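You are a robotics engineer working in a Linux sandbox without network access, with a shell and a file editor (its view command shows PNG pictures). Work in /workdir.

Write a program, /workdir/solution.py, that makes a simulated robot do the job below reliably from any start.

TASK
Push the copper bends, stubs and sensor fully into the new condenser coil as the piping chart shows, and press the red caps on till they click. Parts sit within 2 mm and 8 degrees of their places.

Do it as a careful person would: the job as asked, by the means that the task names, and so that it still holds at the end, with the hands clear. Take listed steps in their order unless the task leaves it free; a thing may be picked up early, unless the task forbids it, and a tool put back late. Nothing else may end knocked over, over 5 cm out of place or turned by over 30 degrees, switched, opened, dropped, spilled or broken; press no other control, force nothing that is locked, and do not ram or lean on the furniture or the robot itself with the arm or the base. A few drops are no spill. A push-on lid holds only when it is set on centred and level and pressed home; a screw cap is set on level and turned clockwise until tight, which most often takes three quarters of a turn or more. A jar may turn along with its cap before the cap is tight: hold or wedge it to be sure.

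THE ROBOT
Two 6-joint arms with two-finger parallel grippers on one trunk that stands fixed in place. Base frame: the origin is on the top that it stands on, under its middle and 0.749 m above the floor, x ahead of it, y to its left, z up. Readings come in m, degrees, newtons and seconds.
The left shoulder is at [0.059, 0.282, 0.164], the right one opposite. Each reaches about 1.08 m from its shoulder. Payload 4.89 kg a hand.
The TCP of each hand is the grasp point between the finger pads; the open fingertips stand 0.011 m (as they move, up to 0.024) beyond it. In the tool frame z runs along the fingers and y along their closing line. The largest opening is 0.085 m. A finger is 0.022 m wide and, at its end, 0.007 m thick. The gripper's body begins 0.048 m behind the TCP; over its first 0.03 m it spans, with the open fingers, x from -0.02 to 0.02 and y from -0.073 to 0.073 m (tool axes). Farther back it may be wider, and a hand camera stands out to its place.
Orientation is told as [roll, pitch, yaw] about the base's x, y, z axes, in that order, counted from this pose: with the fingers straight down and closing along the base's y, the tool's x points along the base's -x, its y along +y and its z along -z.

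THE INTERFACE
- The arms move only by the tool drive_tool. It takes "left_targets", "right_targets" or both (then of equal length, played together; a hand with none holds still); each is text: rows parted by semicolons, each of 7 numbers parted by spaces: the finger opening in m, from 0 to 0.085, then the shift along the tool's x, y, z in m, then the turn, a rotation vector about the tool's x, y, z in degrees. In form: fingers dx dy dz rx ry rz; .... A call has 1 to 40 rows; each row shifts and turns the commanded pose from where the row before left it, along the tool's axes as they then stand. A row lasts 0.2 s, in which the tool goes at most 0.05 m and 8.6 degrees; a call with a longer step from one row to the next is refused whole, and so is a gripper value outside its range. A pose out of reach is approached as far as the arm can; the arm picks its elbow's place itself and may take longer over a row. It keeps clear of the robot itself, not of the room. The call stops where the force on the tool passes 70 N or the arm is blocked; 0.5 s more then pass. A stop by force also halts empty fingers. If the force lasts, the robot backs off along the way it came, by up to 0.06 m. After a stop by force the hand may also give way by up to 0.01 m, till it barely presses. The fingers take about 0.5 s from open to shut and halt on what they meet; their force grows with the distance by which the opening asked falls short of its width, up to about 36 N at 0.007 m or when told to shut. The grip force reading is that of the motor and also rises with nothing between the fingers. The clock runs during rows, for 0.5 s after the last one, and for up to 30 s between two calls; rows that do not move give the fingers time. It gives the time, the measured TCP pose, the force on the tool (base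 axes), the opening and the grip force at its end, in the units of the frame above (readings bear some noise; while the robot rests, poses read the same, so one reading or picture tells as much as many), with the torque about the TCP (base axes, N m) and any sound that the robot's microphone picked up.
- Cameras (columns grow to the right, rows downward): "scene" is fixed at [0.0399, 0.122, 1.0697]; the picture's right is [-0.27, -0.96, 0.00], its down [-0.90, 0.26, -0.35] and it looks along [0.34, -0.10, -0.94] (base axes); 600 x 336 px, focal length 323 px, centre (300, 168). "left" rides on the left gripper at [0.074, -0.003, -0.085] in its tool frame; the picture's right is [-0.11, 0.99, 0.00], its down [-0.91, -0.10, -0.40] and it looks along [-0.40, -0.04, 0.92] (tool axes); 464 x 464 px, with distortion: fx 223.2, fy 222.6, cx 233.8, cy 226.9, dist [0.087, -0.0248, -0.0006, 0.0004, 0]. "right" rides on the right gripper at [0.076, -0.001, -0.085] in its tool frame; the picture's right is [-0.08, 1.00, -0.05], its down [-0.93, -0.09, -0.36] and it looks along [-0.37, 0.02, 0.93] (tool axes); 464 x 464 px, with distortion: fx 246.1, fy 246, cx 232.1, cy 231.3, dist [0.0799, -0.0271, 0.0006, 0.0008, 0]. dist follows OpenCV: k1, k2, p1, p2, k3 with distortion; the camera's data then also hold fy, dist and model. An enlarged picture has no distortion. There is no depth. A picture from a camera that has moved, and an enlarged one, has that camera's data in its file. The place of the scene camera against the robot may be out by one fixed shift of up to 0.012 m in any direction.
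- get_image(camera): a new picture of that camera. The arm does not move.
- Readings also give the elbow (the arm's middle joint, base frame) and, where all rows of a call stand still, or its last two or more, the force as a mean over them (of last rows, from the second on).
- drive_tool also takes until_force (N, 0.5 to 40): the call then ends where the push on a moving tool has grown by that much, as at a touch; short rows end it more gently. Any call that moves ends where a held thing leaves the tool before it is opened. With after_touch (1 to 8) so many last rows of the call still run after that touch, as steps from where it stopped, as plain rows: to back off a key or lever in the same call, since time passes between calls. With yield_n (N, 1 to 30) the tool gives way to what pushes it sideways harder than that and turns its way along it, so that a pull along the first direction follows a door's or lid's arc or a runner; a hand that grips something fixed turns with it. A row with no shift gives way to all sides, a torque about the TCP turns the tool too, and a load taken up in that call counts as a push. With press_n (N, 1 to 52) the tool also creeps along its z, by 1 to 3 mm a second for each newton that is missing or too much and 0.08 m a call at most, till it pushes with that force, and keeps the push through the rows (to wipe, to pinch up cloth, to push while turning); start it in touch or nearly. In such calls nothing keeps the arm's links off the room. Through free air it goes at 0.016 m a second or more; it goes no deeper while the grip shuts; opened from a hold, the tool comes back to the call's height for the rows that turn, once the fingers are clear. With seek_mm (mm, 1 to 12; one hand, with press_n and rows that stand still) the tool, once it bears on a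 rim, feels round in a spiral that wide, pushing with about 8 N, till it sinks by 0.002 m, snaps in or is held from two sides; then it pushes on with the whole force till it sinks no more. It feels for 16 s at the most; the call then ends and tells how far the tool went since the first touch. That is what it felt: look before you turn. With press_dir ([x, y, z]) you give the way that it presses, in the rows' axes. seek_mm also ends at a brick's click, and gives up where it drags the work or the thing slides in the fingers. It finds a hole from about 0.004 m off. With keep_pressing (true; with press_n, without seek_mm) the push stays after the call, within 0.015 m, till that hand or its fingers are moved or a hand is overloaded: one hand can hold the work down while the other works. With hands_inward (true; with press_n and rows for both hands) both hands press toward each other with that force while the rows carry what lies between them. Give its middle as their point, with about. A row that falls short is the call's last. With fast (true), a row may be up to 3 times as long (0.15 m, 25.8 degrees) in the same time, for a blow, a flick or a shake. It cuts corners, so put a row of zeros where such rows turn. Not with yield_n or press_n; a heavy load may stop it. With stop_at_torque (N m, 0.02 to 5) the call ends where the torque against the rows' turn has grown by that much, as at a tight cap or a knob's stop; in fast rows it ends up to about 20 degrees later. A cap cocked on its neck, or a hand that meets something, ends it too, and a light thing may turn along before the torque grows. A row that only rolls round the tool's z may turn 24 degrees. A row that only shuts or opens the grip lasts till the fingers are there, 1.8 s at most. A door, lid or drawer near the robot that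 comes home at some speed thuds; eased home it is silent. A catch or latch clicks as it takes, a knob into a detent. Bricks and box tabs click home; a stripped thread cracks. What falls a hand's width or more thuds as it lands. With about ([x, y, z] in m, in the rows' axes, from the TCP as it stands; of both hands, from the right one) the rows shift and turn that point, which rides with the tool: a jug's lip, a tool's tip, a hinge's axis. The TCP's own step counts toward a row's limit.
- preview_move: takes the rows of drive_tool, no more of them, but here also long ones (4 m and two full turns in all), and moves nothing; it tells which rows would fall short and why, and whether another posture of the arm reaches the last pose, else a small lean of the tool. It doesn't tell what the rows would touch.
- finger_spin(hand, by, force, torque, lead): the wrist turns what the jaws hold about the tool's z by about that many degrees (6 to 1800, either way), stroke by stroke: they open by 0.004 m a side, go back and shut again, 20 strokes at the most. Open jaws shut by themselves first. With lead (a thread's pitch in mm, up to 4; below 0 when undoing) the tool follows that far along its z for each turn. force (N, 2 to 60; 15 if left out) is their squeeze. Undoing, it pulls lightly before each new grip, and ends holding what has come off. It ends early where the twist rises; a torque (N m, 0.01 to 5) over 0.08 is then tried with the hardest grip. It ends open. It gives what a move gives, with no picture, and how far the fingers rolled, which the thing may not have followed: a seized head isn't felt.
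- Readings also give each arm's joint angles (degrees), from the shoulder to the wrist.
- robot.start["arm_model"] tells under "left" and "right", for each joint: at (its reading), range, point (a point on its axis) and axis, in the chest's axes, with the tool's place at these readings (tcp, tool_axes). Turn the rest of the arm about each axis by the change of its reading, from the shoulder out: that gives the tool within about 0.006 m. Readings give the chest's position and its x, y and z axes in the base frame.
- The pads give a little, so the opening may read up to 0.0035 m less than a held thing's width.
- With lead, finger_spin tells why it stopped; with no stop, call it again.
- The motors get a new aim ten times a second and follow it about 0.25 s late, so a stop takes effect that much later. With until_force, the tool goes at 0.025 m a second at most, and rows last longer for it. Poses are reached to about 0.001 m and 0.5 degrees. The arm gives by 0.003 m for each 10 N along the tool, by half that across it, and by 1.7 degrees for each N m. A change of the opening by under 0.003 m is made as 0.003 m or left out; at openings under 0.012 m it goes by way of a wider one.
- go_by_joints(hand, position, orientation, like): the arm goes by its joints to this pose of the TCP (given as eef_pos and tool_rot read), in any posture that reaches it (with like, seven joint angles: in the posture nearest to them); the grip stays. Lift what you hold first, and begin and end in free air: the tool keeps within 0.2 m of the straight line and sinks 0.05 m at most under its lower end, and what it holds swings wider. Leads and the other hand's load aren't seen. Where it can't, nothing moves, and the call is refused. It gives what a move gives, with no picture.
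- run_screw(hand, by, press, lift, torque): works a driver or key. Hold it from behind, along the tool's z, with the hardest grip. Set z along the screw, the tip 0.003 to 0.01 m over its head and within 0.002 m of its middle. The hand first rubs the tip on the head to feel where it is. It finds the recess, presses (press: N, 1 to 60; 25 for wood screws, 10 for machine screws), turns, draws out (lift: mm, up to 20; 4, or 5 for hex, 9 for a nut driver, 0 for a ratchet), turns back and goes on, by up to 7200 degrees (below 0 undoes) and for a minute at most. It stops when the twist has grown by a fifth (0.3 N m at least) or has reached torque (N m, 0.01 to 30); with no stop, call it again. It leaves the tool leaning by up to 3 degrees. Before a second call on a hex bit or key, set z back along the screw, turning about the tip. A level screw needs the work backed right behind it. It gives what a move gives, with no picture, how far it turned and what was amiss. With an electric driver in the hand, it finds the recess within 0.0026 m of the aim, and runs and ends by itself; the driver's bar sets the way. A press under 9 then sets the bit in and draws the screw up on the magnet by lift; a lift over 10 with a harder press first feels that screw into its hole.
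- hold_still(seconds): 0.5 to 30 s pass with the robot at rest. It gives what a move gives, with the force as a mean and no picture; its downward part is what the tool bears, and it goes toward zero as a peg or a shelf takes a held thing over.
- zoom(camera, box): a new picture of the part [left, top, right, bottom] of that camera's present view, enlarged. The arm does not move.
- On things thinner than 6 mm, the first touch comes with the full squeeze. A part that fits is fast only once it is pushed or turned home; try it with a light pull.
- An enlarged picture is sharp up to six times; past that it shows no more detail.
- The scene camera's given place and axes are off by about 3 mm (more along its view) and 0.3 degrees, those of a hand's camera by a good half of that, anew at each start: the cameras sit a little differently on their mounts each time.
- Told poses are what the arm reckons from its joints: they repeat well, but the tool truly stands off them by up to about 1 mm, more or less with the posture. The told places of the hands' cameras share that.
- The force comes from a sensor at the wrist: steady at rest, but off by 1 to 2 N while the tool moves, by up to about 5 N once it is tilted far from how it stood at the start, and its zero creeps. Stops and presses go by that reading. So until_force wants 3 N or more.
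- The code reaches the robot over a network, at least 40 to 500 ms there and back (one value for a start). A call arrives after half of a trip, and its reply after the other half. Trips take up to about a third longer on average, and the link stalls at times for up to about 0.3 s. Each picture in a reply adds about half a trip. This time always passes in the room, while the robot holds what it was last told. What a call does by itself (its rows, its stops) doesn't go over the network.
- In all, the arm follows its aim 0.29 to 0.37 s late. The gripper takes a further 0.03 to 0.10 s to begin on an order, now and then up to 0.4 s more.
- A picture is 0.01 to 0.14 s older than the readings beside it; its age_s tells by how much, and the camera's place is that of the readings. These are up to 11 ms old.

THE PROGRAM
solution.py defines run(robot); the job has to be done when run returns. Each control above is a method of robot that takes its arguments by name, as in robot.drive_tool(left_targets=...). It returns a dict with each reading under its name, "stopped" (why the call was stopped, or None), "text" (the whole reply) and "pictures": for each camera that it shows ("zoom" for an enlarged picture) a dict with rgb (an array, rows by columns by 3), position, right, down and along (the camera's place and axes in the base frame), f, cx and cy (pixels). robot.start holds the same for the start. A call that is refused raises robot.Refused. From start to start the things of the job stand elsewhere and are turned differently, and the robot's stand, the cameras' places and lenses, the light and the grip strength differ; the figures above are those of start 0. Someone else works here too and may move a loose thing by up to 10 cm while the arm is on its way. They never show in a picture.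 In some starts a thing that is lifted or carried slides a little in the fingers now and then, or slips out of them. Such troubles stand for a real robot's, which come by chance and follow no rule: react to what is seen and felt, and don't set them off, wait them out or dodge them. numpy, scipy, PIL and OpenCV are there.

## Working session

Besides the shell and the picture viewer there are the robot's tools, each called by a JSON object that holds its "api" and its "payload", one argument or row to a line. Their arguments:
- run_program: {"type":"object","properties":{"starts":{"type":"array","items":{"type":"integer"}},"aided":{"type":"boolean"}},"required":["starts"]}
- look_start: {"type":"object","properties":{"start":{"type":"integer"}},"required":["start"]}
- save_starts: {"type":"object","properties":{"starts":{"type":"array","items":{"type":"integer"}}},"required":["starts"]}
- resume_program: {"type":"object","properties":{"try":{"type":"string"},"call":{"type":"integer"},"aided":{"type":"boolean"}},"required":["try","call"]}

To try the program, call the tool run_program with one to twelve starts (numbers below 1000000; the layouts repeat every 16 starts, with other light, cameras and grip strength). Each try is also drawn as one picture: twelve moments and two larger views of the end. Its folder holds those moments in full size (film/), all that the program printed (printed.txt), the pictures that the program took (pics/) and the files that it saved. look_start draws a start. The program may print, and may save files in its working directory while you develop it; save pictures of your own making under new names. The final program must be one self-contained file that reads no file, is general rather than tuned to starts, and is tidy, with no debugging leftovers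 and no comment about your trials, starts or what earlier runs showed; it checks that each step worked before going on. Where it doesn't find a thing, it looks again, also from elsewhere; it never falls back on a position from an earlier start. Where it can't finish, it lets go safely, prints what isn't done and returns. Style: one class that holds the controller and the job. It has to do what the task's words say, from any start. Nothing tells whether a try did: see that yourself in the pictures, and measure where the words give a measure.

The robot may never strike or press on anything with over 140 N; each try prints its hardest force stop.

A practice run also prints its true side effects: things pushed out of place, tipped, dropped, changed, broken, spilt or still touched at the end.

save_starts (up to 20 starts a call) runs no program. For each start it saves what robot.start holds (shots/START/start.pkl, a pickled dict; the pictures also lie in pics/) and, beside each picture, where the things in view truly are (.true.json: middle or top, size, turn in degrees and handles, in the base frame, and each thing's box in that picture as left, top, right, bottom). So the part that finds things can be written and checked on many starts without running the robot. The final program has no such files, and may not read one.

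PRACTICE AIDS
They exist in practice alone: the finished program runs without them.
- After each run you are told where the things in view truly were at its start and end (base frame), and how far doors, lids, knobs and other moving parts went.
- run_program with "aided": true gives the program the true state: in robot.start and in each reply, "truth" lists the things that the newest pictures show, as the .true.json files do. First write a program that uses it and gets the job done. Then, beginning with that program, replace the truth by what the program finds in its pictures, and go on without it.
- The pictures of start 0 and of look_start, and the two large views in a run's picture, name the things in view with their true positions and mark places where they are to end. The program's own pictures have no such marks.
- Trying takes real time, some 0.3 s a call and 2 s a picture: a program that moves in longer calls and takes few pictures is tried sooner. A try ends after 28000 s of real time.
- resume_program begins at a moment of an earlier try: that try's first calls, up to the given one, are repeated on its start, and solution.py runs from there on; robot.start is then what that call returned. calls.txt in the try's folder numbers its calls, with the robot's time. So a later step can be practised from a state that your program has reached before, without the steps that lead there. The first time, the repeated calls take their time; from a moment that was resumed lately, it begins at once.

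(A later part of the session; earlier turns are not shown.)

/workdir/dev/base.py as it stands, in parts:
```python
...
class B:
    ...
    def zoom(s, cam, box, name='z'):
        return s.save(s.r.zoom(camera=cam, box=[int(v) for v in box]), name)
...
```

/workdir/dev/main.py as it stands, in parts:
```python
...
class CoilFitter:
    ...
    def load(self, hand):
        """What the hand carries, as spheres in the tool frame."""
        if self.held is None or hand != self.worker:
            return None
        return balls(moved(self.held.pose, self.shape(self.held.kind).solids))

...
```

View /workdir/pics/end62b.png

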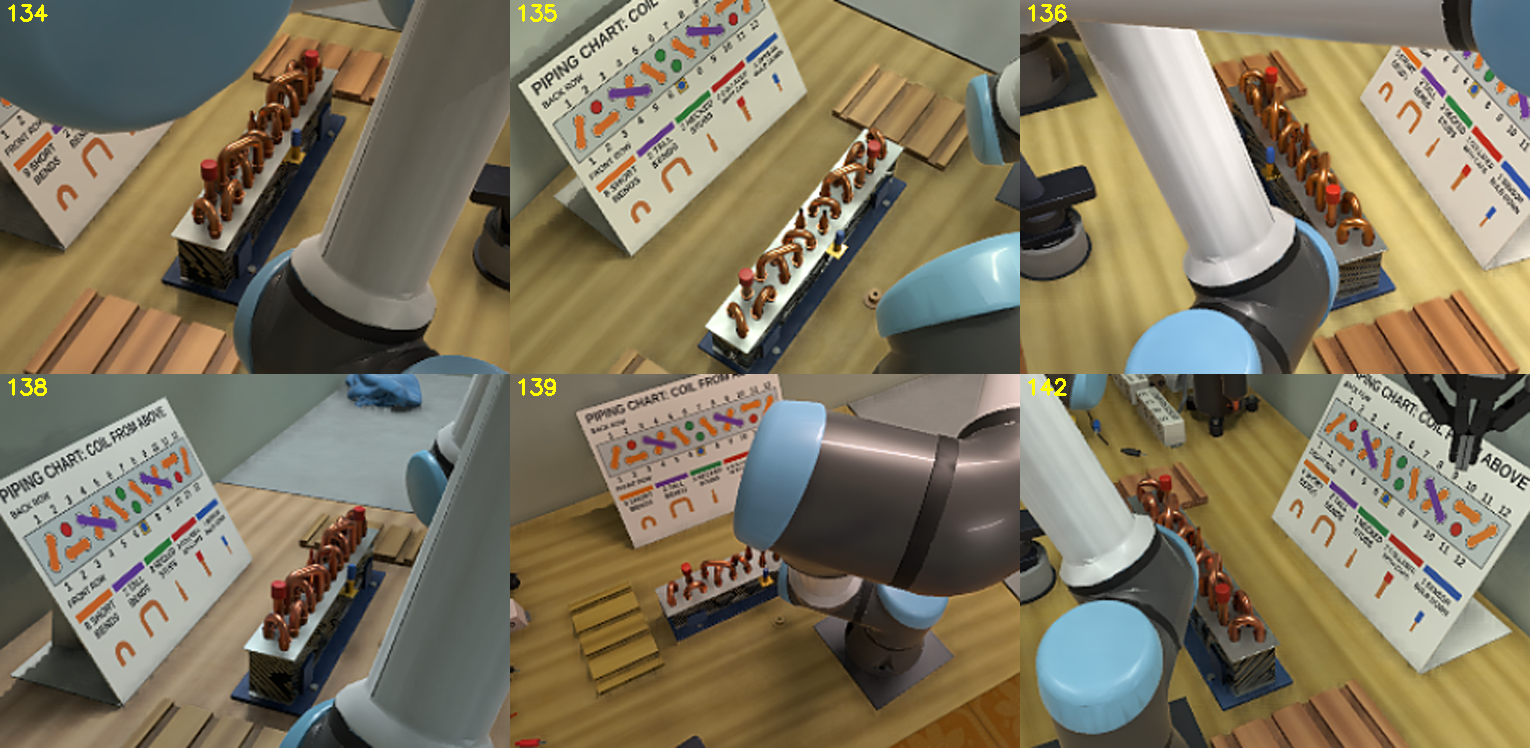

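View /workdir/pics/miss138.png

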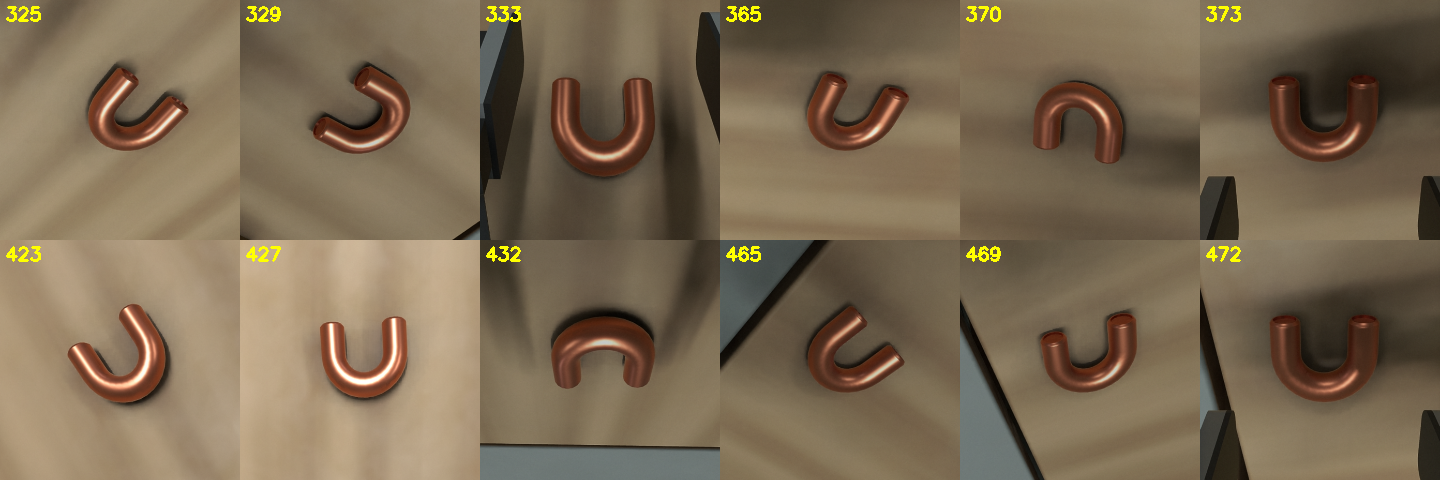

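```bash
cd /workdir/dev; python3 - <<'E'
import cv2,json,numpy as np
for k in (325,333,365,373,423,432,465,472):
    j=json.load(open(f'/workdir/runs/062_start138/pics/{k}_zoom.json')); im=cv2.imread(f'/workdir/runs/062_start138/pics/{k}_zoom.png').astype(float)+8
    v,u=np.argwhere(np.log(im[...,2]/im[...,1])>.33).mean(0)
    r=np.array(j['along'])+(u-j['cx'])/j['f']*np.array(j['right'])+(v-j['cy'])/j['f']*np.array(j['down']); p=np.array(j['position'])
    print(k,np.round(p+r*(0.001-p[2])/r[2],3))
im=cv2.imread('/workdir/runs/062_start139/film.png'); print(im.shape)
E
ls ../runs/062_start139/film; tail -22 ../runs/062_start139/calls.txt | tr '\n' ';'
```

```text
325 [ 0.522 -0.517  0.001]
333 [ 0.521 -0.521  0.001]
365 [ 0.53  -0.462  0.001]
373 [ 0.531 -0.462  0.001]
423 [ 0.52  -0.518  0.001]
432 [ 0.522 -0.516  0.001]
465 [ 0.529 -0.588  0.001]
472 [ 0.53  -0.586  0.001]
(1000, 1280, 3)
00_0s.png
01_43s.png
02_97s.png
03_140s.png
04_206s.png
05_321s.png
06_452s.png
07_702s.png
08_823s.png
09_964s.png
10_1184s.png
11_1363s.png
565 1312.3 s drive_tool;566 1315.7 s drive_tool;567 1316.2 s zoom;568 1319.5 s drive_tool;569 1320.0 s zoom;570 1322.6 s drive_tool;571 1324.8 s drive_tool;572 1328.0 s drive_tool;573 1329.8 s drive_tool;574 1331.3 s drive_tool;575 1333.2 s drive_tool;576 1334.6 s drive_tool;577 1337.4 s drive_tool;578 1341.3 s drive_tool;579 1344.0 s drive_tool;580 1345.9 s drive_tool;581 1347.6 s drive_tool;582 1349.0 s drive_tool;583 1350.4 s drive_tool;584 1353.5 s drive_tool;585 1358.7 s drive_tool;586 1362.4 s drive_tool;
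```

View /workdir/runs/062_start139/film.png

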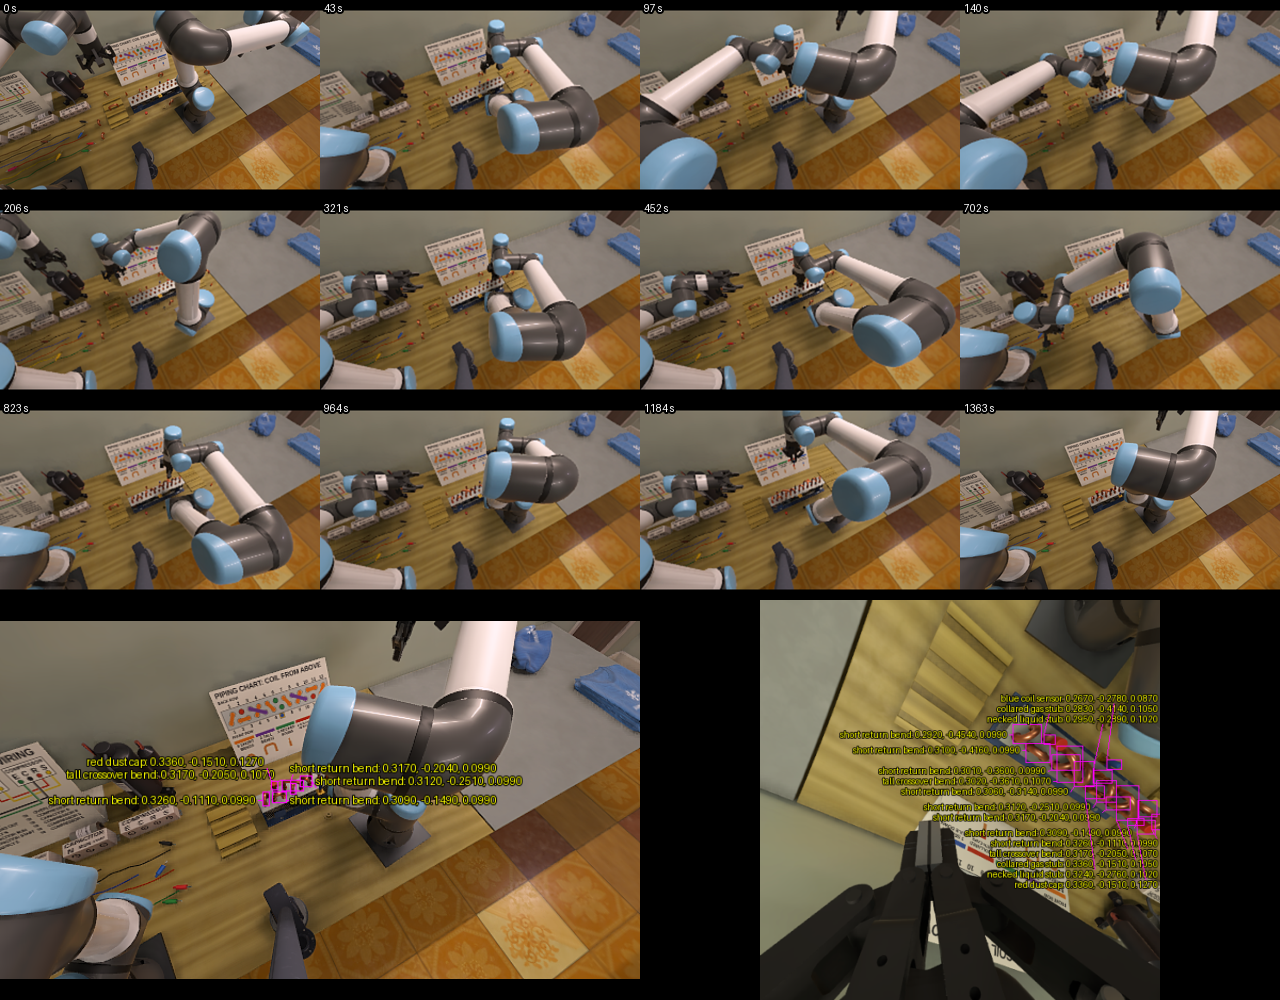

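```bash
cd /workdir; cmp dev/main_v16.py solution.py && echo same; python3 - <<'E'
import cv2,json,numpy as np
im=cv2.imread('/workdir/runs/062_start139/film.png')
cv2.imwrite('/workdir/pics/end139.png',cv2.resize(im[700:850,990:1160],None,fx=4,fy=4,interpolation=cv2.INTER_CUBIC))
for k in (333,373,432,472):
    j=json.load(open(f'/workdir/runs/062_start138/pics/{k}_zoom.json')); print(k,np.round(j['right'],2),np.round(j['along'],2))
E
cat > solution.py <<'E'
def run(robot):
    s = robot.start
    print(s["right_opening"], s["right_eef_pos"], s["right_tool_rot"], s["right_wrist_force"])
    r = robot.get_image(camera="right")
    print([(t["name"], t["centre"]) for t in r["truth"] if "short" in t["name"] and t["centre"][2] < 0.05])
E
```

```text
same
333 [ 1.    0.01 -0.03] [-0.03  0.63 -0.78]
373 [ 0.28  0.96 -0.03] [ 0.36 -0.13 -0.92]
432 [ 1.   -0.03  0.  ] [-0.03 -0.9  -0.44]
472 [ 0.25  0.97 -0.04] [ 0.32 -0.13 -0.94]
```

{"api": "resume_program", "payload": {
  "try": "062_start138",
  "call": 292,
  "aided": true
}}

```text
start 138: the program ran to its end; ended at 569 s after 1 calls; force stops 0; side effects: none; picture: runs/063_start138/film.png
truly, at the start (base frame, m): short return bend middle [0.451, 0.28, 0.014], turned 93.0 degrees; short return bend middle [0.508, 0.159, 0.014], turned -53.0 degrees; short return bend middle [0.35, 0.272, 0.014], turned -65.0 degrees; short return bend middle [0.422, -0.036, 0.014], turned -13.0 degrees; short return bend middle [0.228, -0.192, 0.014], turned -154.0 degrees; short return bend middle [0.455, -0.209, 0.014], turned -118.0 degrees; short return bend middle [0.385, -0.295, 0.001], turned 84.0 degrees; short return bend middle [0.175, -0.539, 0.014], turned -141.0 degrees; tall crossover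 bend middle [0.394, 0.162, 0.03], turned -94.0 degrees; necked liquid stub middle [0.414, 0.256, 0.017], turned -122.0 degrees; collared gas stub middle [0.465, 0.03, 0.02], turned -80.0 degrees; tall crossover bend middle [0.348, -0.453, 0.03], turned -94.0 degrees; necked liquid stub middle [0.427, -0.28, 0.017], turned 42.0 degrees; collared gas stub middle [0.319, -0.572, 0.02], turned 23.0 degrees; blue coil sensor middle [0.225, -0.042, 0.016], turned 146.0 degrees; red dust cap middle [0.221, -0.271, 0.004], turned 121.0 degrees
truly, at the end (base frame, m): short return bend middle [0.451, 0.28, 0.014], turned 93.0 degrees; short return bend middle [0.323, -0.014, 0.099], turned 86.0 degrees; short return bend middle [0.339, 0.024, 0.099], turned -34.0 degrees; short return bend middle [0.314, -0.314, 0.099], turned -34.0 degrees; short return bend middle [0.324, -0.176, 0.099], turned -154.0 degrees; short return bend middle [0.33, -0.277, 0.099], turned -94.0 degrees; short return bend middle [0.533, -0.464, 0.001], turned 76.0 degrees; short return bend middle [0.321, -0.222, 0.099], turned -34.0 degrees; tall crossover bend middle [0.394, 0.162, 0.03], turned -94.0 degrees; necked liquid stub middle [0.414, 0.256, 0.017], turned -122.0 degrees; collared gas stub middle [0.465, 0.03, 0.02], turned -80.0 degrees; tall crossover bend middle [0.348, -0.453, 0.03], turned -94.0 degrees; necked liquid stub middle [0.427, -0.28, 0.017], turned 42.0 degrees; collared gas stub middle [0.319, -0.572, 0.02], turned 23.0 degrees; blue coil sensor middle [0.225, -0.042, 0.016], turned 146.0 degrees; red dust cap middle [0.221, -0.271, 0.004], turned 121.0 degrees
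0.0 [0.5201, -0.531, 0.0173] [1.1, 60.9, -89.2] [-5.4, 0.4, 3.9]
[('short return bend', [0.451, 0.28, 0.014]), ('short return bend', [0.533, -0.464, 0.001])]
```

```bash
cd /workdir; cp dev/main_v16.py solution.py; cmp solution.py runs/062_start131/solution.py && echo restored
```

```text
restored
```

View /workdir/pics/end139.png

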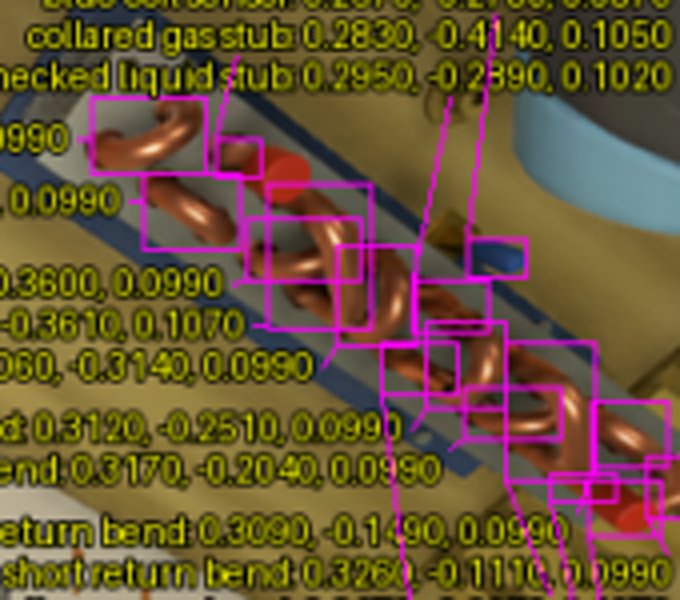

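```bash
cd /workdir && cmp solution.py dev/main_v16.py && cmp solution.py runs/062_start131/solution.py && echo identical && wc -l solution.py && python3 -m py_compile solution.py && grep -nE "open\(|pickle|truth|np\.load|imwrite|\.save\(" solution.py; ls runs | tail -15; ls dev | head -80
```

```text
identical
1884 solution.py
060_start122
061_start122
062_start131
062_start132
062_start133
062_start134
062_start135
062_start136
062_start137
062_start138
062_start139
062_start140
062_start141
062_start142
063_start138
base.py
blue.npy
blue.py
blue2.py
build.sh
c1.py
c2.py
cand.py
chartw.py
chartw2.py
corner.py
cover.py
decoy.py
drops.py
e1.py
e2.py
e3.py
e4.py
ed.py
exp_press.py
expsum.py
feat.py
feat2.py
fin.py
fing.py
h1.py
h2.pk
h2.py
h3.py
h4.py
h5.py
h6.py
h7.py
h8.pk
h8.py
h9.py
hooks.py
j1.py
j2.py
j3.py
j4.py
j5.py
lay.pkl
lg.sh
main.py
main_v1.py
main_v10.py
main_v11.py
main_v12.py
main_v13.py
main_v14.py
main_v15.py
main_v16.py
main_v2.py
main_v3.py
main_v4.py
main_v5.py
main_v6.py
main_v7.py
main_v8.py
main_v9.py
mklay.py
mkres.py
near.pk
off.py
ortho.py
p1.py
p2.py
pic.py
red.py
reg.py
reg0.py
reg_h.pk
reg_new.pk
reg_old.pk
regc.py
regh.py
resume_tail.py
show.py
show2.py
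```

```bash
cd /workdir && cat runs/062_start138/printed.txt | tail -40; sed -n 280,300p runs/062_start138/calls.txt | cut -c1-260
```

```text
Setback: the fingers missed the short bend
Setback: the fingers missed the short bend
All parts are pressed home.
280 536.9 s drive_tool
281 538.3 s drive_tool
282 540.8 s drive_tool
283 540.9 s zoom
284 545.0 s drive_tool
285 545.1 s zoom
286 548.6 s drive_tool
287 548.7 s zoom
288 559.4 s drive_tool
289 563.3 s drive_tool
290 563.4 s zoom
291 566.7 s drive_tool
292 568.8 s drive_tool
293 570.4 s drive_tool
294 573.2 s drive_tool
295 574.5 s drive_tool
296 578.4 s drive_tool
297 578.5 s get_image
298 580.5 s drive_tool
299 580.6 s get_image
300 582.5 s drive_tool
```

```bash
cd /workdir && cmp solution.py dev/main_v16.py && cat > solution.py <<'EOF'
def run(robot):
    def show(tag, r):
        print(tag, r["right_eef_pos"], r["right_tool_rot"], r["right_opening"], r["right_wrist_force"])
        for t in r.get("truth") or []:
            if "bend" in str(t):
                print("   ", str(t)[:260])
    show("start", robot.start)
    r = robot.get_image(camera="right")
    for t in r.get("truth") or []:
        if "bend" in str(t):
            print("   hand", str(t)[:300])
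    r = robot.hold_still(seconds=1.0)
    show("held", r)
    r = robot.zoom(camera="right", box=[120, 200, 344, 424])
    for t in r.get("truth") or []:
        if "bend" in str(t):
            print("   zoom", str(t)[:300])
EOF
grep -n "def " dev/main_v16.py | sed -n 1,200p
```

```text
117:def pose(shift=(0, 0, 0), turn=(0, 0, 0)):
125:def turn_of(frame):
129:def raised(frame, height):
133:def downward(position, yaw=0.0, pitch=0.0):
138:def apply(frame, points):
142:def unit(vectors):
146:def grid(*axes):
150:def lattice(*axes):
155:def boxes(corners, radius=0.0):
162:def rod(start, end, radius, half_width=0.0):
172:def moved(frame, solids):
177:def padded(solids, margin):
181:def distances(points, solids):
190:def spacing(frame, spheres, solids):
195:def crossed(eye, rays, solids):
207:def balls(solids):
218:def fingertip(gap):
223:def finger_solids(gap):
231:def hand_solids(gap):
245:def hand_balls(gap):
249:def joints_for(hand, tool):
270:def arm_frames(hand, joints):
281:def link_solids():
292:def link_balls():
296:def pan_limit(hand, solids):
305:def parking(hand, limit):
312:def trunk():
320:def arm_base(hand):
325:def shape(kind, scale):
355:def holds(kind, scale):
373:def loose_part(kind, frame, quality):
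378:def alike(grip, other):
382:def signature(kind, frame):
388:def varied(guesses):
399:def project(view, points, camera=None):
408:def rays_of(view, pixels):
416:def pixels_per_metre(view, point):
420:def sample(image, pixels):
427:def blurred(image, sigma):
431:def ramp(values, low, high):
435:def disc(radius):
439:def shown(view, solids):
447:def silhouette(rings, border):
460:    def __init__(self, robot):
489:    def shape(self, kind):
492:    def screens(self):
509:    def low_fixtures(self, rack=RACK):
515:    def bench(self):
518:    def obstacles(self, but=None):
522:    def arm_solids(self, hand):
528:    def clearance(self, hand, tool, gap, solids, floor=-0.001, load=None):
547:    def apart(self, hand, tool):
555:    def load(self, hand):
562:    def sweep(hand, start, end):
570:    def effort(start, end):
573:    def outset(self, hand):
579:    def route(self, hand, goal, detours=0):
584:        def room_at(tool, floor):
587:        def clear(tool):
615:    def tool(self, hand):
620:    def joints(self, hand):
623:    def stands_at(self, hand, goal):
627:    def drive(self, hand, rows, **options):
642:    def settle(self, hand, goal):
652:    def follow(self, hand, way, step=0.048, **options):
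671:    def go(self, hand, *way, **options):
675:    def back_off(self, hand, height, step=0.02):
683:    def travel(self, hand, goal, onward=()):
695:    def park(self, hand):
703:    def set_gap(self, hand, gap):
711:    def force(self, hand):
714:    def press(self, hand, force):
730:    def feel_down(self, hand, goal, force):
735:    def easiest(self, hand, choices, gap, room, test=None):
747:    def visit(self, hand, frame, yaw=0.0, pitch=0.0):
762:    def view_of(self, hand, picture):
771:    def look(self, hand, point=None, radius=0.06):
783:    def mark_colours(view, point, gains, backdrop):
795:    def mark_parts(self, view, point, gains, backdrop):
800:        def shaped(image, operation, radius):
817:    def colour_map(view, colour):
823:    def tone_of(self, views):
825:        def colours(spots):
837:    def look_down(self, hand, point, radius=None):
845:    def vantage(self, hand, point, earlier):
862:        def hidden(tool, points):
876:    def spot_coil(view):
904:    def rim_points(coil, radius):
912:    def rim_edges(self, view, camera, coil, radius, reach):
930:    def fit_coil(self, views, coil, rim_height=None):
938:        def misses(trial, edges):
954:    def place_coil(self, hand, coil):
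960:    def find_coil(self):
971:    def calibrate(self, hand, coil):
987:    def touch_coil(self, hand):
1002:    def locate_chart(self, view):
1009:        def pixels(places, boards):
1021:        def mismatch(boards, image):
1037:    def decode_chart(colours_at):
1039:        def tints(places):
1046:        def read(places):
1059:    def read_chart(self):
1078:    def add_slot(self, kind, label, mouth, yaw=0.0):
1082:    def seat(self, hand, slot):
1086:    def open_slots(self, kind):
1088:        def under(low, high):
1097:    def laid(self, kind, rotation):
1102:    def stances(self, kind, step=15):
1108:    def match(self, guesses, shifts, views):
1133:    def outline(self, kind, frame, view):
1143:    def edges(self, kind, frame, view, reach):
1160:    def refine(self, kind, frame, views, spread):
1164:        def changed(amounts):
1179:    def agreement(self, kind, frame, views):
1192:    def sharpness(self, kind, frame, views):
1198:    def fits(self, guesses, shifts, views, spread):
1207:    def resting_guesses(self, point, reach, leaning=False):
1218:    def fit_resting(self, point, views):
1222:        def is_neighbour(fit, part):
1226:        def merit(fit):
1245:    def cap_vote(self, cap, view):
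1254:    def find_parts(self, views):
1278:    def sight(self, point, views):
1292:    def rub_out(self, part, view):
1298:    def middle(self, part):
1301:    def coincide(self, part, other):
1304:    def outlying(self, part):
1308:    def survey(self):
1322:    def examine(self, hand, part):
1342:    def missing(self, message):
1347:    def mark_held(self, view, point, gains, bench):
1353:    def look_at_held(self, hand):
1363:    def align_on_fingers(view, gap):
1377:    def fit_held(self, views):
1386:    def measure_held(self, hand):
1415:    def grips(self, kind, frame):
1436:    def way_out(choice):
1442:    def room(self, choice, solids, need=LEAST_ROOM):
1451:    def eased(self, grip, kind, solids):
1457:        def altered(amounts):
1464:        def crowding(amounts):
1473:    def tight_grips(self, kind, grips, solids):
1481:    def cheapest(self, choices, solids, need=LEAST_ROOM, usable=None):
1493:    def placings(self, grip, targets, lean):
1506:    def way_in(self, search, grip, need=LEAST_ROOM):
1512:    def free_spots(self, solids):
1522:    def leading_on(self, search, choices, need, key, onward):
1524:        def usable(choice):
1532:    def way_down(self, search, grip, moves, need=LEAST_ROOM):
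1545:        def onward(rest):
1551:    def way_up(self, search, grips, moves, need=LEAST_ROOM):
1553:        def onward(grip):
1561:    def searches(self, kind, solids):
1567:    def plan_grip(self, part):
1578:    def touches(self, skin, solids):
1584:        def add(angles):
1600:    def plan_drag(self, part):
1604:        def crowding(shift):
1620:    def spans(self, hand, width):
1623:    def check_grip(self):
1637:    def pick(self, part, grip):
1662:        def lift(shift):
1665:        def ease(shift):
1672:    def drag(self, part):
1686:    def let_go(self, hand, gap, height):
1691:    def set_down(self, rest):
1699:    def insert(self, placing):
1707:        def push(force):
1730:    def press_home(self, hand, slot):
1740:        def has_room_below(tool):
1762:    def present_grip(self):
1765:    def handle(self, part, kinds):
1789:    def put_aside(self):
1798:    def recover(self):
1808:    def prepare(self):
1819:    def attempt(self, step, *arguments):
1827:    def failures(self, place):
1830:    def next_step(self, kinds, thorough):
1850:    def do_stage(self, kinds):
1869:    def run(self):
1883:def run(robot):
```

{"api": "resume_program", "payload": {
  "try": "062_start138",
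  "call": 291,
  "aided": true
}}

```text
start 138: the program ran to its end; ended at 569 s after 3 calls; force stops 0; side effects: none; picture: runs/064_start138/film.png
truly, at the start (base frame, m): short return bend middle [0.451, 0.28, 0.014], turned 93.0 degrees; short return bend middle [0.508, 0.159, 0.014], turned -53.0 degrees; short return bend middle [0.35, 0.272, 0.014], turned -65.0 degrees; short return bend middle [0.422, -0.036, 0.014], turned -13.0 degrees; short return bend middle [0.228, -0.192, 0.014], turned -154.0 degrees; short return bend middle [0.455, -0.209, 0.014], turned -118.0 degrees; short return bend middle [0.385, -0.295, 0.001], turned 84.0 degrees; short return bend middle [0.175, -0.539, 0.014], turned -141.0 degrees; tall crossover bend middle [0.394, 0.162, 0.03], turned -94.0 degrees; necked liquid stub middle [0.414, 0.256, 0.017], turned -122.0 degrees; collared gas stub middle [0.465, 0.03, 0.02], turned -80.0 degrees; tall crossover bend middle [0.348, -0.453, 0.03], turned -94.0 degrees; necked liquid stub middle [0.427, -0.28, 0.017], turned 42.0 degrees; collared gas stub middle [0.319, -0.572, 0.02], turned 23.0 degrees; blue coil sensor middle [0.225, -0.042, 0.016], turned 146.0 degrees; red dust cap middle [0.221, -0.271, 0.004], turned 121.0 degrees
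truly, at the end (base frame, m): short return bend middle [0.451, 0.28, 0.014], turned 93.0 degrees; short return bend middle [0.323, -0.014, 0.099], turned 86.0 degrees; short return bend middle [0.339, 0.024, 0.099], turned -34.0 degrees; short return bend middle [0.314, -0.314, 0.099], turned -34.0 degrees; short return bend middle [0.324, -0.176, 0.099], turned -154.0 degrees; short return bend middle [0.33, -0.277, 0.099], turned -94.0 degrees; short return bend middle [0.52, -0.52, 0.001], turned 0.0 degrees; short return bend middle [0.321, -0.222, 0.099], turned -34.0 degrees; tall crossover bend middle [0.394, 0.162, 0.03], turned -94.0 degrees; necked liquid stub middle [0.414, 0.256, 0.017], turned -122.0 degrees; collared gas stub middle [0.465, 0.03, 0.02], turned -80.0 degrees; tall crossover bend middle [0.348, -0.453, 0.03], turned -94.0 degrees; necked liquid stub middle [0.427, -0.28, 0.017], turned 42.0 degrees; collared gas stub middle [0.319, -0.572, 0.02], turned 23.0 degrees; blue coil sensor middle [0.225, -0.042, 0.016], turned 146.0 degrees; red dust cap middle [0.221, -0.271, 0.004], turned 121.0 degrees
}
    {'name': 'short return bend', 'centre': [0.324, -0.176, 0.099], 'size': [0.046, 0.012, 0.037], 'yaw': -154.0, 'tilt': 0, 'foot_top_z': [0.081, 0.118]}
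    {'name': 'short return bend', 'centre': [0.33, -0.277, 0.099], 'size': [0.046, 0.012, 0.037], 'yaw': -94.0, 'tilt': 0, 'foot_top_z': [0.081, 0.118]}
    {'name': 'short return bend', 'centre': [0.52, -0.52, 0.001], 'size': [0.046, 0.012, 0.037], 'yaw': 0.0, 'tilt': 90, 'foot_top_z': [-0.005, 0.007]}
    {'name': 'short return bend', 'centre': [0.321, -0.222, 0.099], 'size': [0.046, 0.012, 0.037], 'yaw': -34.0, 'tilt': 0, 'foot_top_z': [0.081, 0.118]}
    {'name': 'tall crossover bend', 'centre': [0.394, 0.162, 0.03], 'size': [0.068, 0.012, 0.053], 'yaw': -94.0, 'tilt': 0, 'foot_top_z': [0.003, 0.056]}
    {'name': 'tall crossover bend', 'centre': [0.348, -0.453, 0.03], 'size': [0.068, 0.012, 0.053], 'yaw': -94.0, 'tilt': 0, 'foot_top_z': [0.003, 0.056]}
   zoom {'name': 'short return bend', 'centre': [0.451, 0.28, 0.014], 'size': [0.046, 0.012, 0.037], 'yaw': 93.0, 'tilt': 0, 'foot_top_z': [-0.005, 0.032]}
   zoom {'name': 'short return bend', 'centre': [0.323, -0.014, 0.099], 'size': [0.046, 0.012, 0.037], 'yaw': 86.0, 'tilt': 0, 'foot_top_z': [0.081, 0.118]}
   zoom {'name': 'short return bend', 'centre': [0.339, 0.024, 0.099], 'size': [0.046, 0.012, 0.037], 'yaw': -34.0, 'tilt': 0, 'foot_top_z': [0.081, 0.118]}
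   zoom {'name': 'short return bend', 'centre': [0.314, -0.314, 0.099], 'size': [0.046, 0.012, 0.037], 'yaw': -34.0, 'tilt': 0, 'foot_top_z': [0.081, 0.118]}
   zoom {'name': 'short return bend', 'centre': [0.324, -0.176, 0.099], 'size': [0.046, 0.012, 0.037], 'yaw': -154.0, 'tilt': 0, 'foot_top_z': [0.081, 0.118]}
   zoom {'name': 'short return bend', 'centre': [0.33, -0.277, 0.099], 'size': [0.046, 0.012, 0.037], 'yaw': -94.0, 'tilt': 0, 'foot_top_z': [0.081, 0.118]}
   zoom {'name': 'short return bend', 'centre': [0.52, -0.52, 0.001], 'size': [0.046, 0.012, 0.037], 'yaw': 0.0, 'tilt': 90, 'foot_top_z': [-0.005, 0.007]}
   zoom {'name': 'short return bend', 'centre': [0.321, -0.222, 0.099], 'size': [0.046, 0.012, 0.037], 'yaw': -34.0, 'tilt': 0, 'foot_top_z': [0.081, 0.118]}
   zoom {'name': 'tall crossover bend', 'centre': [0.394, 0.162, 0.03], 'size': [0.068, 0.012, 0.053], 'yaw': -94.0, 'tilt': 0, 'foot_top_z': [0.003, 0.056]}
   zoom {'name': 'tall crossover bend', 'centre': [0.348, -0.453, 0.03], 'size': [0.068, 0.012, 0.053], 'yaw': -94.0, 'tilt': 0, 'foot_top_z': [0.003, 0.056]}
```

```bash
cd /workdir && cp dev/main_v16.py solution.py && cmp solution.py runs/062_start131/solution.py && echo restored; ls runs | tail -3
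```

```text
restored
062_start142
063_start138
064_start138
```

```bash
cd /workdir && ls runs/064_start138/pics | tail -4; grep -E "^(start|held)" runs/064_start138/printed.txt; sed -n 1,116p solution.py; sed -n 215,248p solution.py; sed -n 322,398p solution.py
```

```text
336_right.json
336_right.png
338_zoom.json
338_zoom.png
start [0.5209, -0.5309, 0.0174] [1.0, 60.9, -89.2] 0.0517 [-5.3, 0.5, 3.9]
held [0.5209, -0.5309, 0.0175] [1.0, 60.9, -89.2] 0.0517 [-4.8, 0.5, 4.1]
"""Fits the bends, stubs, sensor and caps into the condenser coil as its piping chart shows.

The coil's tube ends locate the work and calibrate the hand cameras. Each part is found by its
outline, gripped where the arm has room, measured in the fingers by the other hand's camera, led
into its place by touch, and pressed home with the shut fingertips.

Poses are 4 x 4 matrices, lengths are in metres and angles in degrees. The coil's frame lies on the
bench under its middle, x towards the back row. A part's frame lies at its foot, z up.
"""
import heapq
import itertools
import math
from contextlib import suppress
from functools import lru_cache
from types import SimpleNamespace

import cv2
import numpy as np
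from numpy.linalg import inv, norm
from scipy.optimize import least_squares, minimize
from scipy.spatial import cKDTree
from scipy.spatial.transform import Rotation

SIDE = {"left": 1.0, "right": -1.0}
OTHER = {"left": "right", "right": "left"}
DOWN = np.diag([-1.0, 1.0, -1.0, 1.0])
MIRROR = {"left": np.diag([1.0, -1.0, 1.0, 1.0]), "right": np.eye(4)}

# The right arm; the left one is its mirror image.
SHOULDER = np.array([0.06, -0.42, 0.164])
UPPER_ARM, FOREARM, WRIST_SIDE, WRIST, TOOL = 0.425, 0.392, 0.134, 0.1, 0.242
JOINT_RANGE = np.array([[-130, -75, 35, -58, 20, -169], [130, 105, 160, 266, 160, 169]])
PARKED_JOINTS = (-22, 102, 80, 90, -82)
WIDE, JAW_SPARE = 0.085, 0.008
ARM_YIELD = 0.0003  # metres for each newton
ARM_PLATES = [((-0.04, y - 0.1, -0.02), (0.162, y + 0.1, 0.004)) for y in (-0.42, 0.42)]
SHOULDER_RIM = np.array([[0.058 * math.cos(turn), y, 0.058 * math.sin(turn), 0.012]
                         for y in (0.17, 0.195) for turn in np.radians(range(0, 360, 15))])
# The robot refuses to come closer to itself than this.
ELBOW_LIMIT, ARMS_APART = 158, 0.036
HAND_GUARD = np.array([[0, 0, -0.02, 0.073], [0, 0, -0.06, 0.073], [0.082, 0, -0.099, 0.034]])

# The work at nominal size; the measured pitch of the coil scales it.
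PITCH, TUBE, RIM_RADIUS, RIM_HEIGHT = 0.031, 0.006, 0.0082, 0.095
HOLES = np.array([[(row - 0.5) * PITCH * 0.75 ** 0.5, (5.75 - row / 2 - i) * PITCH, RIM_HEIGHT]
                  for row in (0, 1) for i in range(12)])
WELL = np.array([-0.042, 0.0, 0.092])
END_PLATE = np.array([[x, y, 0.081] for x in (-0.028, 0.028) for y in np.linspace(-0.186, 0.186, 49)])
HEIGHT = {"short": 0.0365, "tall": 0.0525, "necked": 0.044, "collared": 0.05, "sensor": 0.0415,
          "cap": 0.017}
DEPTH = {"short": 0.009, "tall": 0.009, "necked": 0.009, "collared": 0.009, "sensor": 0.02,
         "cap": 0.012}
SPAN = {"short": PITCH, "tall": PITCH * 3 ** 0.5}
PROFILE_MM = {
    "necked": [(0, 5.2), (1, 6), (25, 6), (30, 3.15), (44, 3.15)],
    "collared": [(0, 5.2), (1, 6), (35.5, 6), (36, 8.2), (37, 8.2), (38, 6), (50, 6)],
    "sensor": [(0, 2.3), (1, 2.85), (21, 2.85), (21.1, 5.7), (38.5, 5.7), (41.5, 3.8)],
    "cap": [(0, 9), (16, 9), (17, 8.2)],
}
# Where a part can be pinched: the point between the pads, the turns that take y to the closing
# line, the width there and a cost.
FACES, ENDS = [(0, 0, 0), (0, 0, 180)], [(90, 0, 0), (-90, 0, 0)]
LEGS, ALL_ROUND = [(0, 0, 90), (0, 0, 270)], [(0, 0, turn) for turn in range(0, 360, 15)]
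PINCHES = {
    "short": [((0, 0, 0.0305), FACES, 0.012, 0), ((0, 0, 0.0155), LEGS, 0.043, 2),
              ((0, 0, 0.006), LEGS, 0.043, 3),
              *(((x, 0, z), LEGS, 0.012, 4) for x in (-0.0155, 0.0155) for z in (0.005, 0.012))],
    "tall": [((0, 0, 0.0475), FACES, 0.012, 0), ((0, 0, 0.029), LEGS, 0.0657, 2),
             ((0, 0, 0.0465), ENDS, 0.012, 4),
             *(((x, 0, z), LEGS, 0.012, 4) for x in (-0.0268, 0.0268) for z in (0.007, 0.019, 0.031))],
    "necked": [((0, 0, 0.039), ALL_ROUND, 0.0063, 0), ((0, 0, 0.021), ALL_ROUND, 0.012, 2),
               ((0, 0, 0.007), ALL_ROUND, 0.012, 3), ((0, 0, 0.022), ENDS, 0.044, 3)],
    "collared": [((0, 0, 0.046), ALL_ROUND, 0.012, 0), ((0, 0, 0.021), ALL_ROUND, 0.012, 2),
                 ((0, 0, 0.007), ALL_ROUND, 0.012, 3), ((0, 0, 0.025), ENDS, 0.05, 3)],
    "sensor": [((0, 0, 0.034), ALL_ROUND, 0.0114, 0), ((0, 0, 0.027), ALL_ROUND, 0.0114, 2),
               ((0, 0, 0.006), ALL_ROUND, 0.0057, 3), ((0, 0, 0.0207), ENDS, 0.0415, 4)],
    "cap": [((0, 0, 0.0115), ALL_ROUND, 0.018, 0), ((0, 0, 0.005), ALL_ROUND, 0.018, 2),
            ((0, 0, 0.0085), ENDS, 0.017, 3)],
}
# Where that point lies on the pads: beside their middle, behind their edge, and a cost.
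ON_PAD = [(0, 0.007, 0), (0, 0.0045, 0.4), (-0.006, 0.007, 0.7), (0.006, 0.007, 0.7),
          (-0.0075, 0.003, 1.2), (0.0075, 0.003, 1.2)]
NAME = {"short": "short bend", "tall": "tall bend", "necked": "necked stub",
        "collared": "collared stub", "sensor": "sensor", "cap": "cap"}
# What is left over of the parts that go into the coil gets a second turn before the caps.
STAGES = (("short",), ("tall",), ("necked", "collared"), ("sensor",)) * 2 + (("cap",),)

# Boxes (low and high corner) to keep out of: the coil, and the bench's fixed equipment round it.
COIL_TOP = [((-0.0335, -0.1975, 0.077), (0.0335, 0.1975, 0.081)),
            ((-0.022, -0.187, 0.08), (0.022, 0.187, RIM_HEIGHT)),
            ((-0.052, -0.012, 0.069), (-0.033, 0.012, 0.073)),
            ((-0.048, -0.006, 0.07), (-0.036, 0.006, 0.092))]
FITTED_PARTS = [((-0.022, -0.187, RIM_HEIGHT), (0.022, 0.187, 0.141))]
COIL_FOOT = [((-0.03, -0.19, 0), (0.03, 0.19, 0.078)),
             ((-0.05, -0.203, 0), (0.05, 0.203, 0.008)),
             ((-0.039, 0.127, 0), (0.039, 0.169, 0.048)),
             ((-0.039, -0.169, 0), (0.039, -0.127, 0.048))]
CHART = [((-0.003, -0.209, 0), (0.006, 0.209, 0.305))]
RACK = [((-0.101, -0.064, 0), (0.101, 0.064, 0.016))]
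RACK_UNDER_GROOVES = [((-0.101, -0.064, 0), (0.101, 0.064, 0.008))]
HOLDER = [((-0.007, -0.007, 0), (0.007, 0.007, 0.02)),
          ((-0.016, -0.01, 0), (0.016, 0.01, 0.004)),
          ((-0.01, -0.016, 0), (0.01, 0.016, 0.004))]
TALL_FIXTURES = [((0.38, -2, 0), (0.6, 2, 2)),
                 ((0.108, 0.445, 0), (0.172, 1.5, 0.066)),
                 ((0.24, 0.41, 0), (0.305, 0.475, 0.245)),
                 ((0.2, 0.455, 0), (0.345, 0.6, 0.285)),
                 ((0.15, 0.5, 0), (0.22, 0.57, 0.265)),
                 ((0.17, 0.665, 0), (0.4, 1.5, 0.275))]

STILL = (0, 0, 0, 0, 0, 0)
LEAST_ROOM = 0.001
PRESS_FORCES = (51, 56, 61)
SEATED_WITHIN = 0.0012


    return np.vstack(found)


def fingertip(gap):
    """How far the fingertips stand beyond the TCP at this opening."""
    return math.sqrt(0.057 ** 2 - (gap / 2 - 0.0057) ** 2) - 0.0328


def finger_solids(gap):
    tip, y = fingertip(gap), gap / 2
    one = boxes([((-0.011, y, tip - 0.037), (0.011, y + 0.007, tip)),
                 ((-0.0075, y + 0.007, tip - 0.04), (0.0075, y + 0.0135, tip - 0.0065))])
    return np.vstack([one, moved(MIRROR["left"], one)])


@lru_cache(None)
def hand_solids(gap):
    """The gripper in the tool frame; the last solid is its camera."""
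    tip, y = fingertip(gap), gap / 2
    knuckle = (0, 0.057 + 0.14 * gap, -0.063 - 0.3 * gap)
    links = np.vstack([rod((0, y + 0.007, tip - 0.044), (0, 0.013, -0.078), 0.007, 0.0125),
                       rod((0, y + 0.025, tip - 0.049), knuckle, 0.008, 0.008)])
    return np.vstack([finger_solids(gap), links, moved(MIRROR["left"], links),
                      boxes([((-0.003, -0.026, -0.1), (0.003, 0.026, -0.066))], 0.018),
                      rod((0, 0, -0.125), (0, 0, -0.265), 0.046),
                      boxes([((-0.047, -0.008, -0.115), (-0.04, 0.008, -0.092))], 0.016),
                      rod((0.05, 0, -0.115), (0.082, 0, -0.099), 0.027)])


@lru_cache(None)
def hand_balls(gap):
    return balls(hand_solids(gap))




@lru_cache(None)
def shape(kind, scale):
    """A part as a run of rings, as points all over its skin, and as solids."""
    if kind in SPAN:
        arc, half, radius = np.linspace(0, np.pi / 2, 7), SPAN[kind] / 2, PITCH / 2
        leg = HEIGHT[kind] - TUBE - radius
        x = np.r_[-half, -half, radius - half - radius * np.cos(arc)]
        z, lean = np.r_[0, 0.001, leg + radius * np.sin(arc)], np.r_[0, 0, arc]
        x, z, lean = np.r_[x, -x[::-1]], np.r_[z, z[::-1]], np.r_[lean, np.pi - lean[::-1]]
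        radii = np.where(z > 0, TUBE, 0.0052)
        knots = np.c_[x, 0 * x, np.maximum(z, TUBE)][[0, 3, 6, 11, 14, 17]] * scale
        solids = np.vstack([rod(a, b, TUBE + 0.001) for a, b in zip(knots, knots[1:])])
    else:
        z, radii = np.array(PROFILE_MM[kind]).T / 1000
        x = lean = 0 * z
        core = radii.max() - 0.005
        solids = boxes([((-core, -core, 0.005), (core, core, z[-1] * scale - 0.005))], 0.005)
    around = np.linspace(0, 2 * np.pi, 24, endpoint=False)[:, None]
    across = np.c_[np.cos(lean), 0 * lean, -np.sin(lean)][:, None]
    spokes = np.cos(around) * across + np.sin(around) * [0, 1, 0]
    rings = (np.c_[x, 0 * x, z][:, None] + radii[:, None, None] * spokes) * scale
    skin = [np.linspace(a, b, int(norm(a - b, axis=1).max() / 0.0008) + 2)
            for a, b in zip(rings, rings[1:])]
    pieces = {"sensor": {"copper": rings[:3], "blue": rings[3:]},
              "cap": {"red": rings}}.get(kind, {"copper": rings})
    return SimpleNamespace(rings=rings, pieces=pieces, skin=np.vstack(skin).reshape(-1, 3), solids=solids,
                           spins=[pose(turn=turn) for turn in (FACES if kind in SPAN else ALL_ROUND)],
                           middle=np.array([0, 0, HEIGHT[kind] * scale / 2]))


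@lru_cache(None)
def holds(kind, scale):
    """The ways to hold a part: cost, the tool's pose and the pinched point in its frame, and width."""
    found, skin = [], shape(kind, scale).skin
    for point, turns, width, cost in PINCHES[kind]:
        point, width = np.multiply(point, scale), width * scale
        jaws = np.vstack([finger_solids(width + spare) for spare in (0.001, JAW_SPARE)])
        for pitch, (aside, depth, extra) in itertools.product(range(-165, 181, 15), ON_PAD):
            jaw = downward((0, 0, 0), 0, pitch) @ pose((aside, 0, depth - fingertip(width)))
            for turn in turns:
                tool = pose(point, turn) @ jaw
                if kind in SPAN or turn == turns[0]:
                    fits = distances(apply(inv(tool), skin), jaws).min() > 0
                if fits:
                    lean = math.acos(np.clip(-tool[2, 2], -1, 1))
                    found.append((cost + extra + 3 * lean, tool, point, width))
    return found


def loose_part(kind, frame, quality):
    """A part on the bench: not yet examined closely, nor found blocked by something on top of it."""
    return SimpleNamespace(kind=kind, pose=frame, quality=quality, examined=False, blocked=False)


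def alike(grip, other):
    return grip.hand == other.hand and norm((grip.tool - other.tool) * [1, 1, 1, 30]) < 0.45


def signature(kind, frame):
    """A pose in round numbers, without the turns that leave this kind of part as it is."""
    across = np.outer(frame[:3, 0], frame[:3, 0]) * (kind in SPAN)
    return tuple(np.c_[frame[:3, 2:], across].round(3).flat)


def varied(guesses):
    """The first five (kind, pose) that differ, with two at most of one kind and lean."""
    chosen = []
    for kind, frame in guesses:
        rivals = [other[:3, 2] for its_kind, other in chosen
                  if its_kind == kind and abs(other[2, 2] - frame[2, 2]) < 0.4]
        if len(chosen) < 5 and len(rivals) < 2 and all(axis @ frame[:3, 2] < 0.95 for axis in rivals):
            chosen.append((kind, frame))
    return chosen
```

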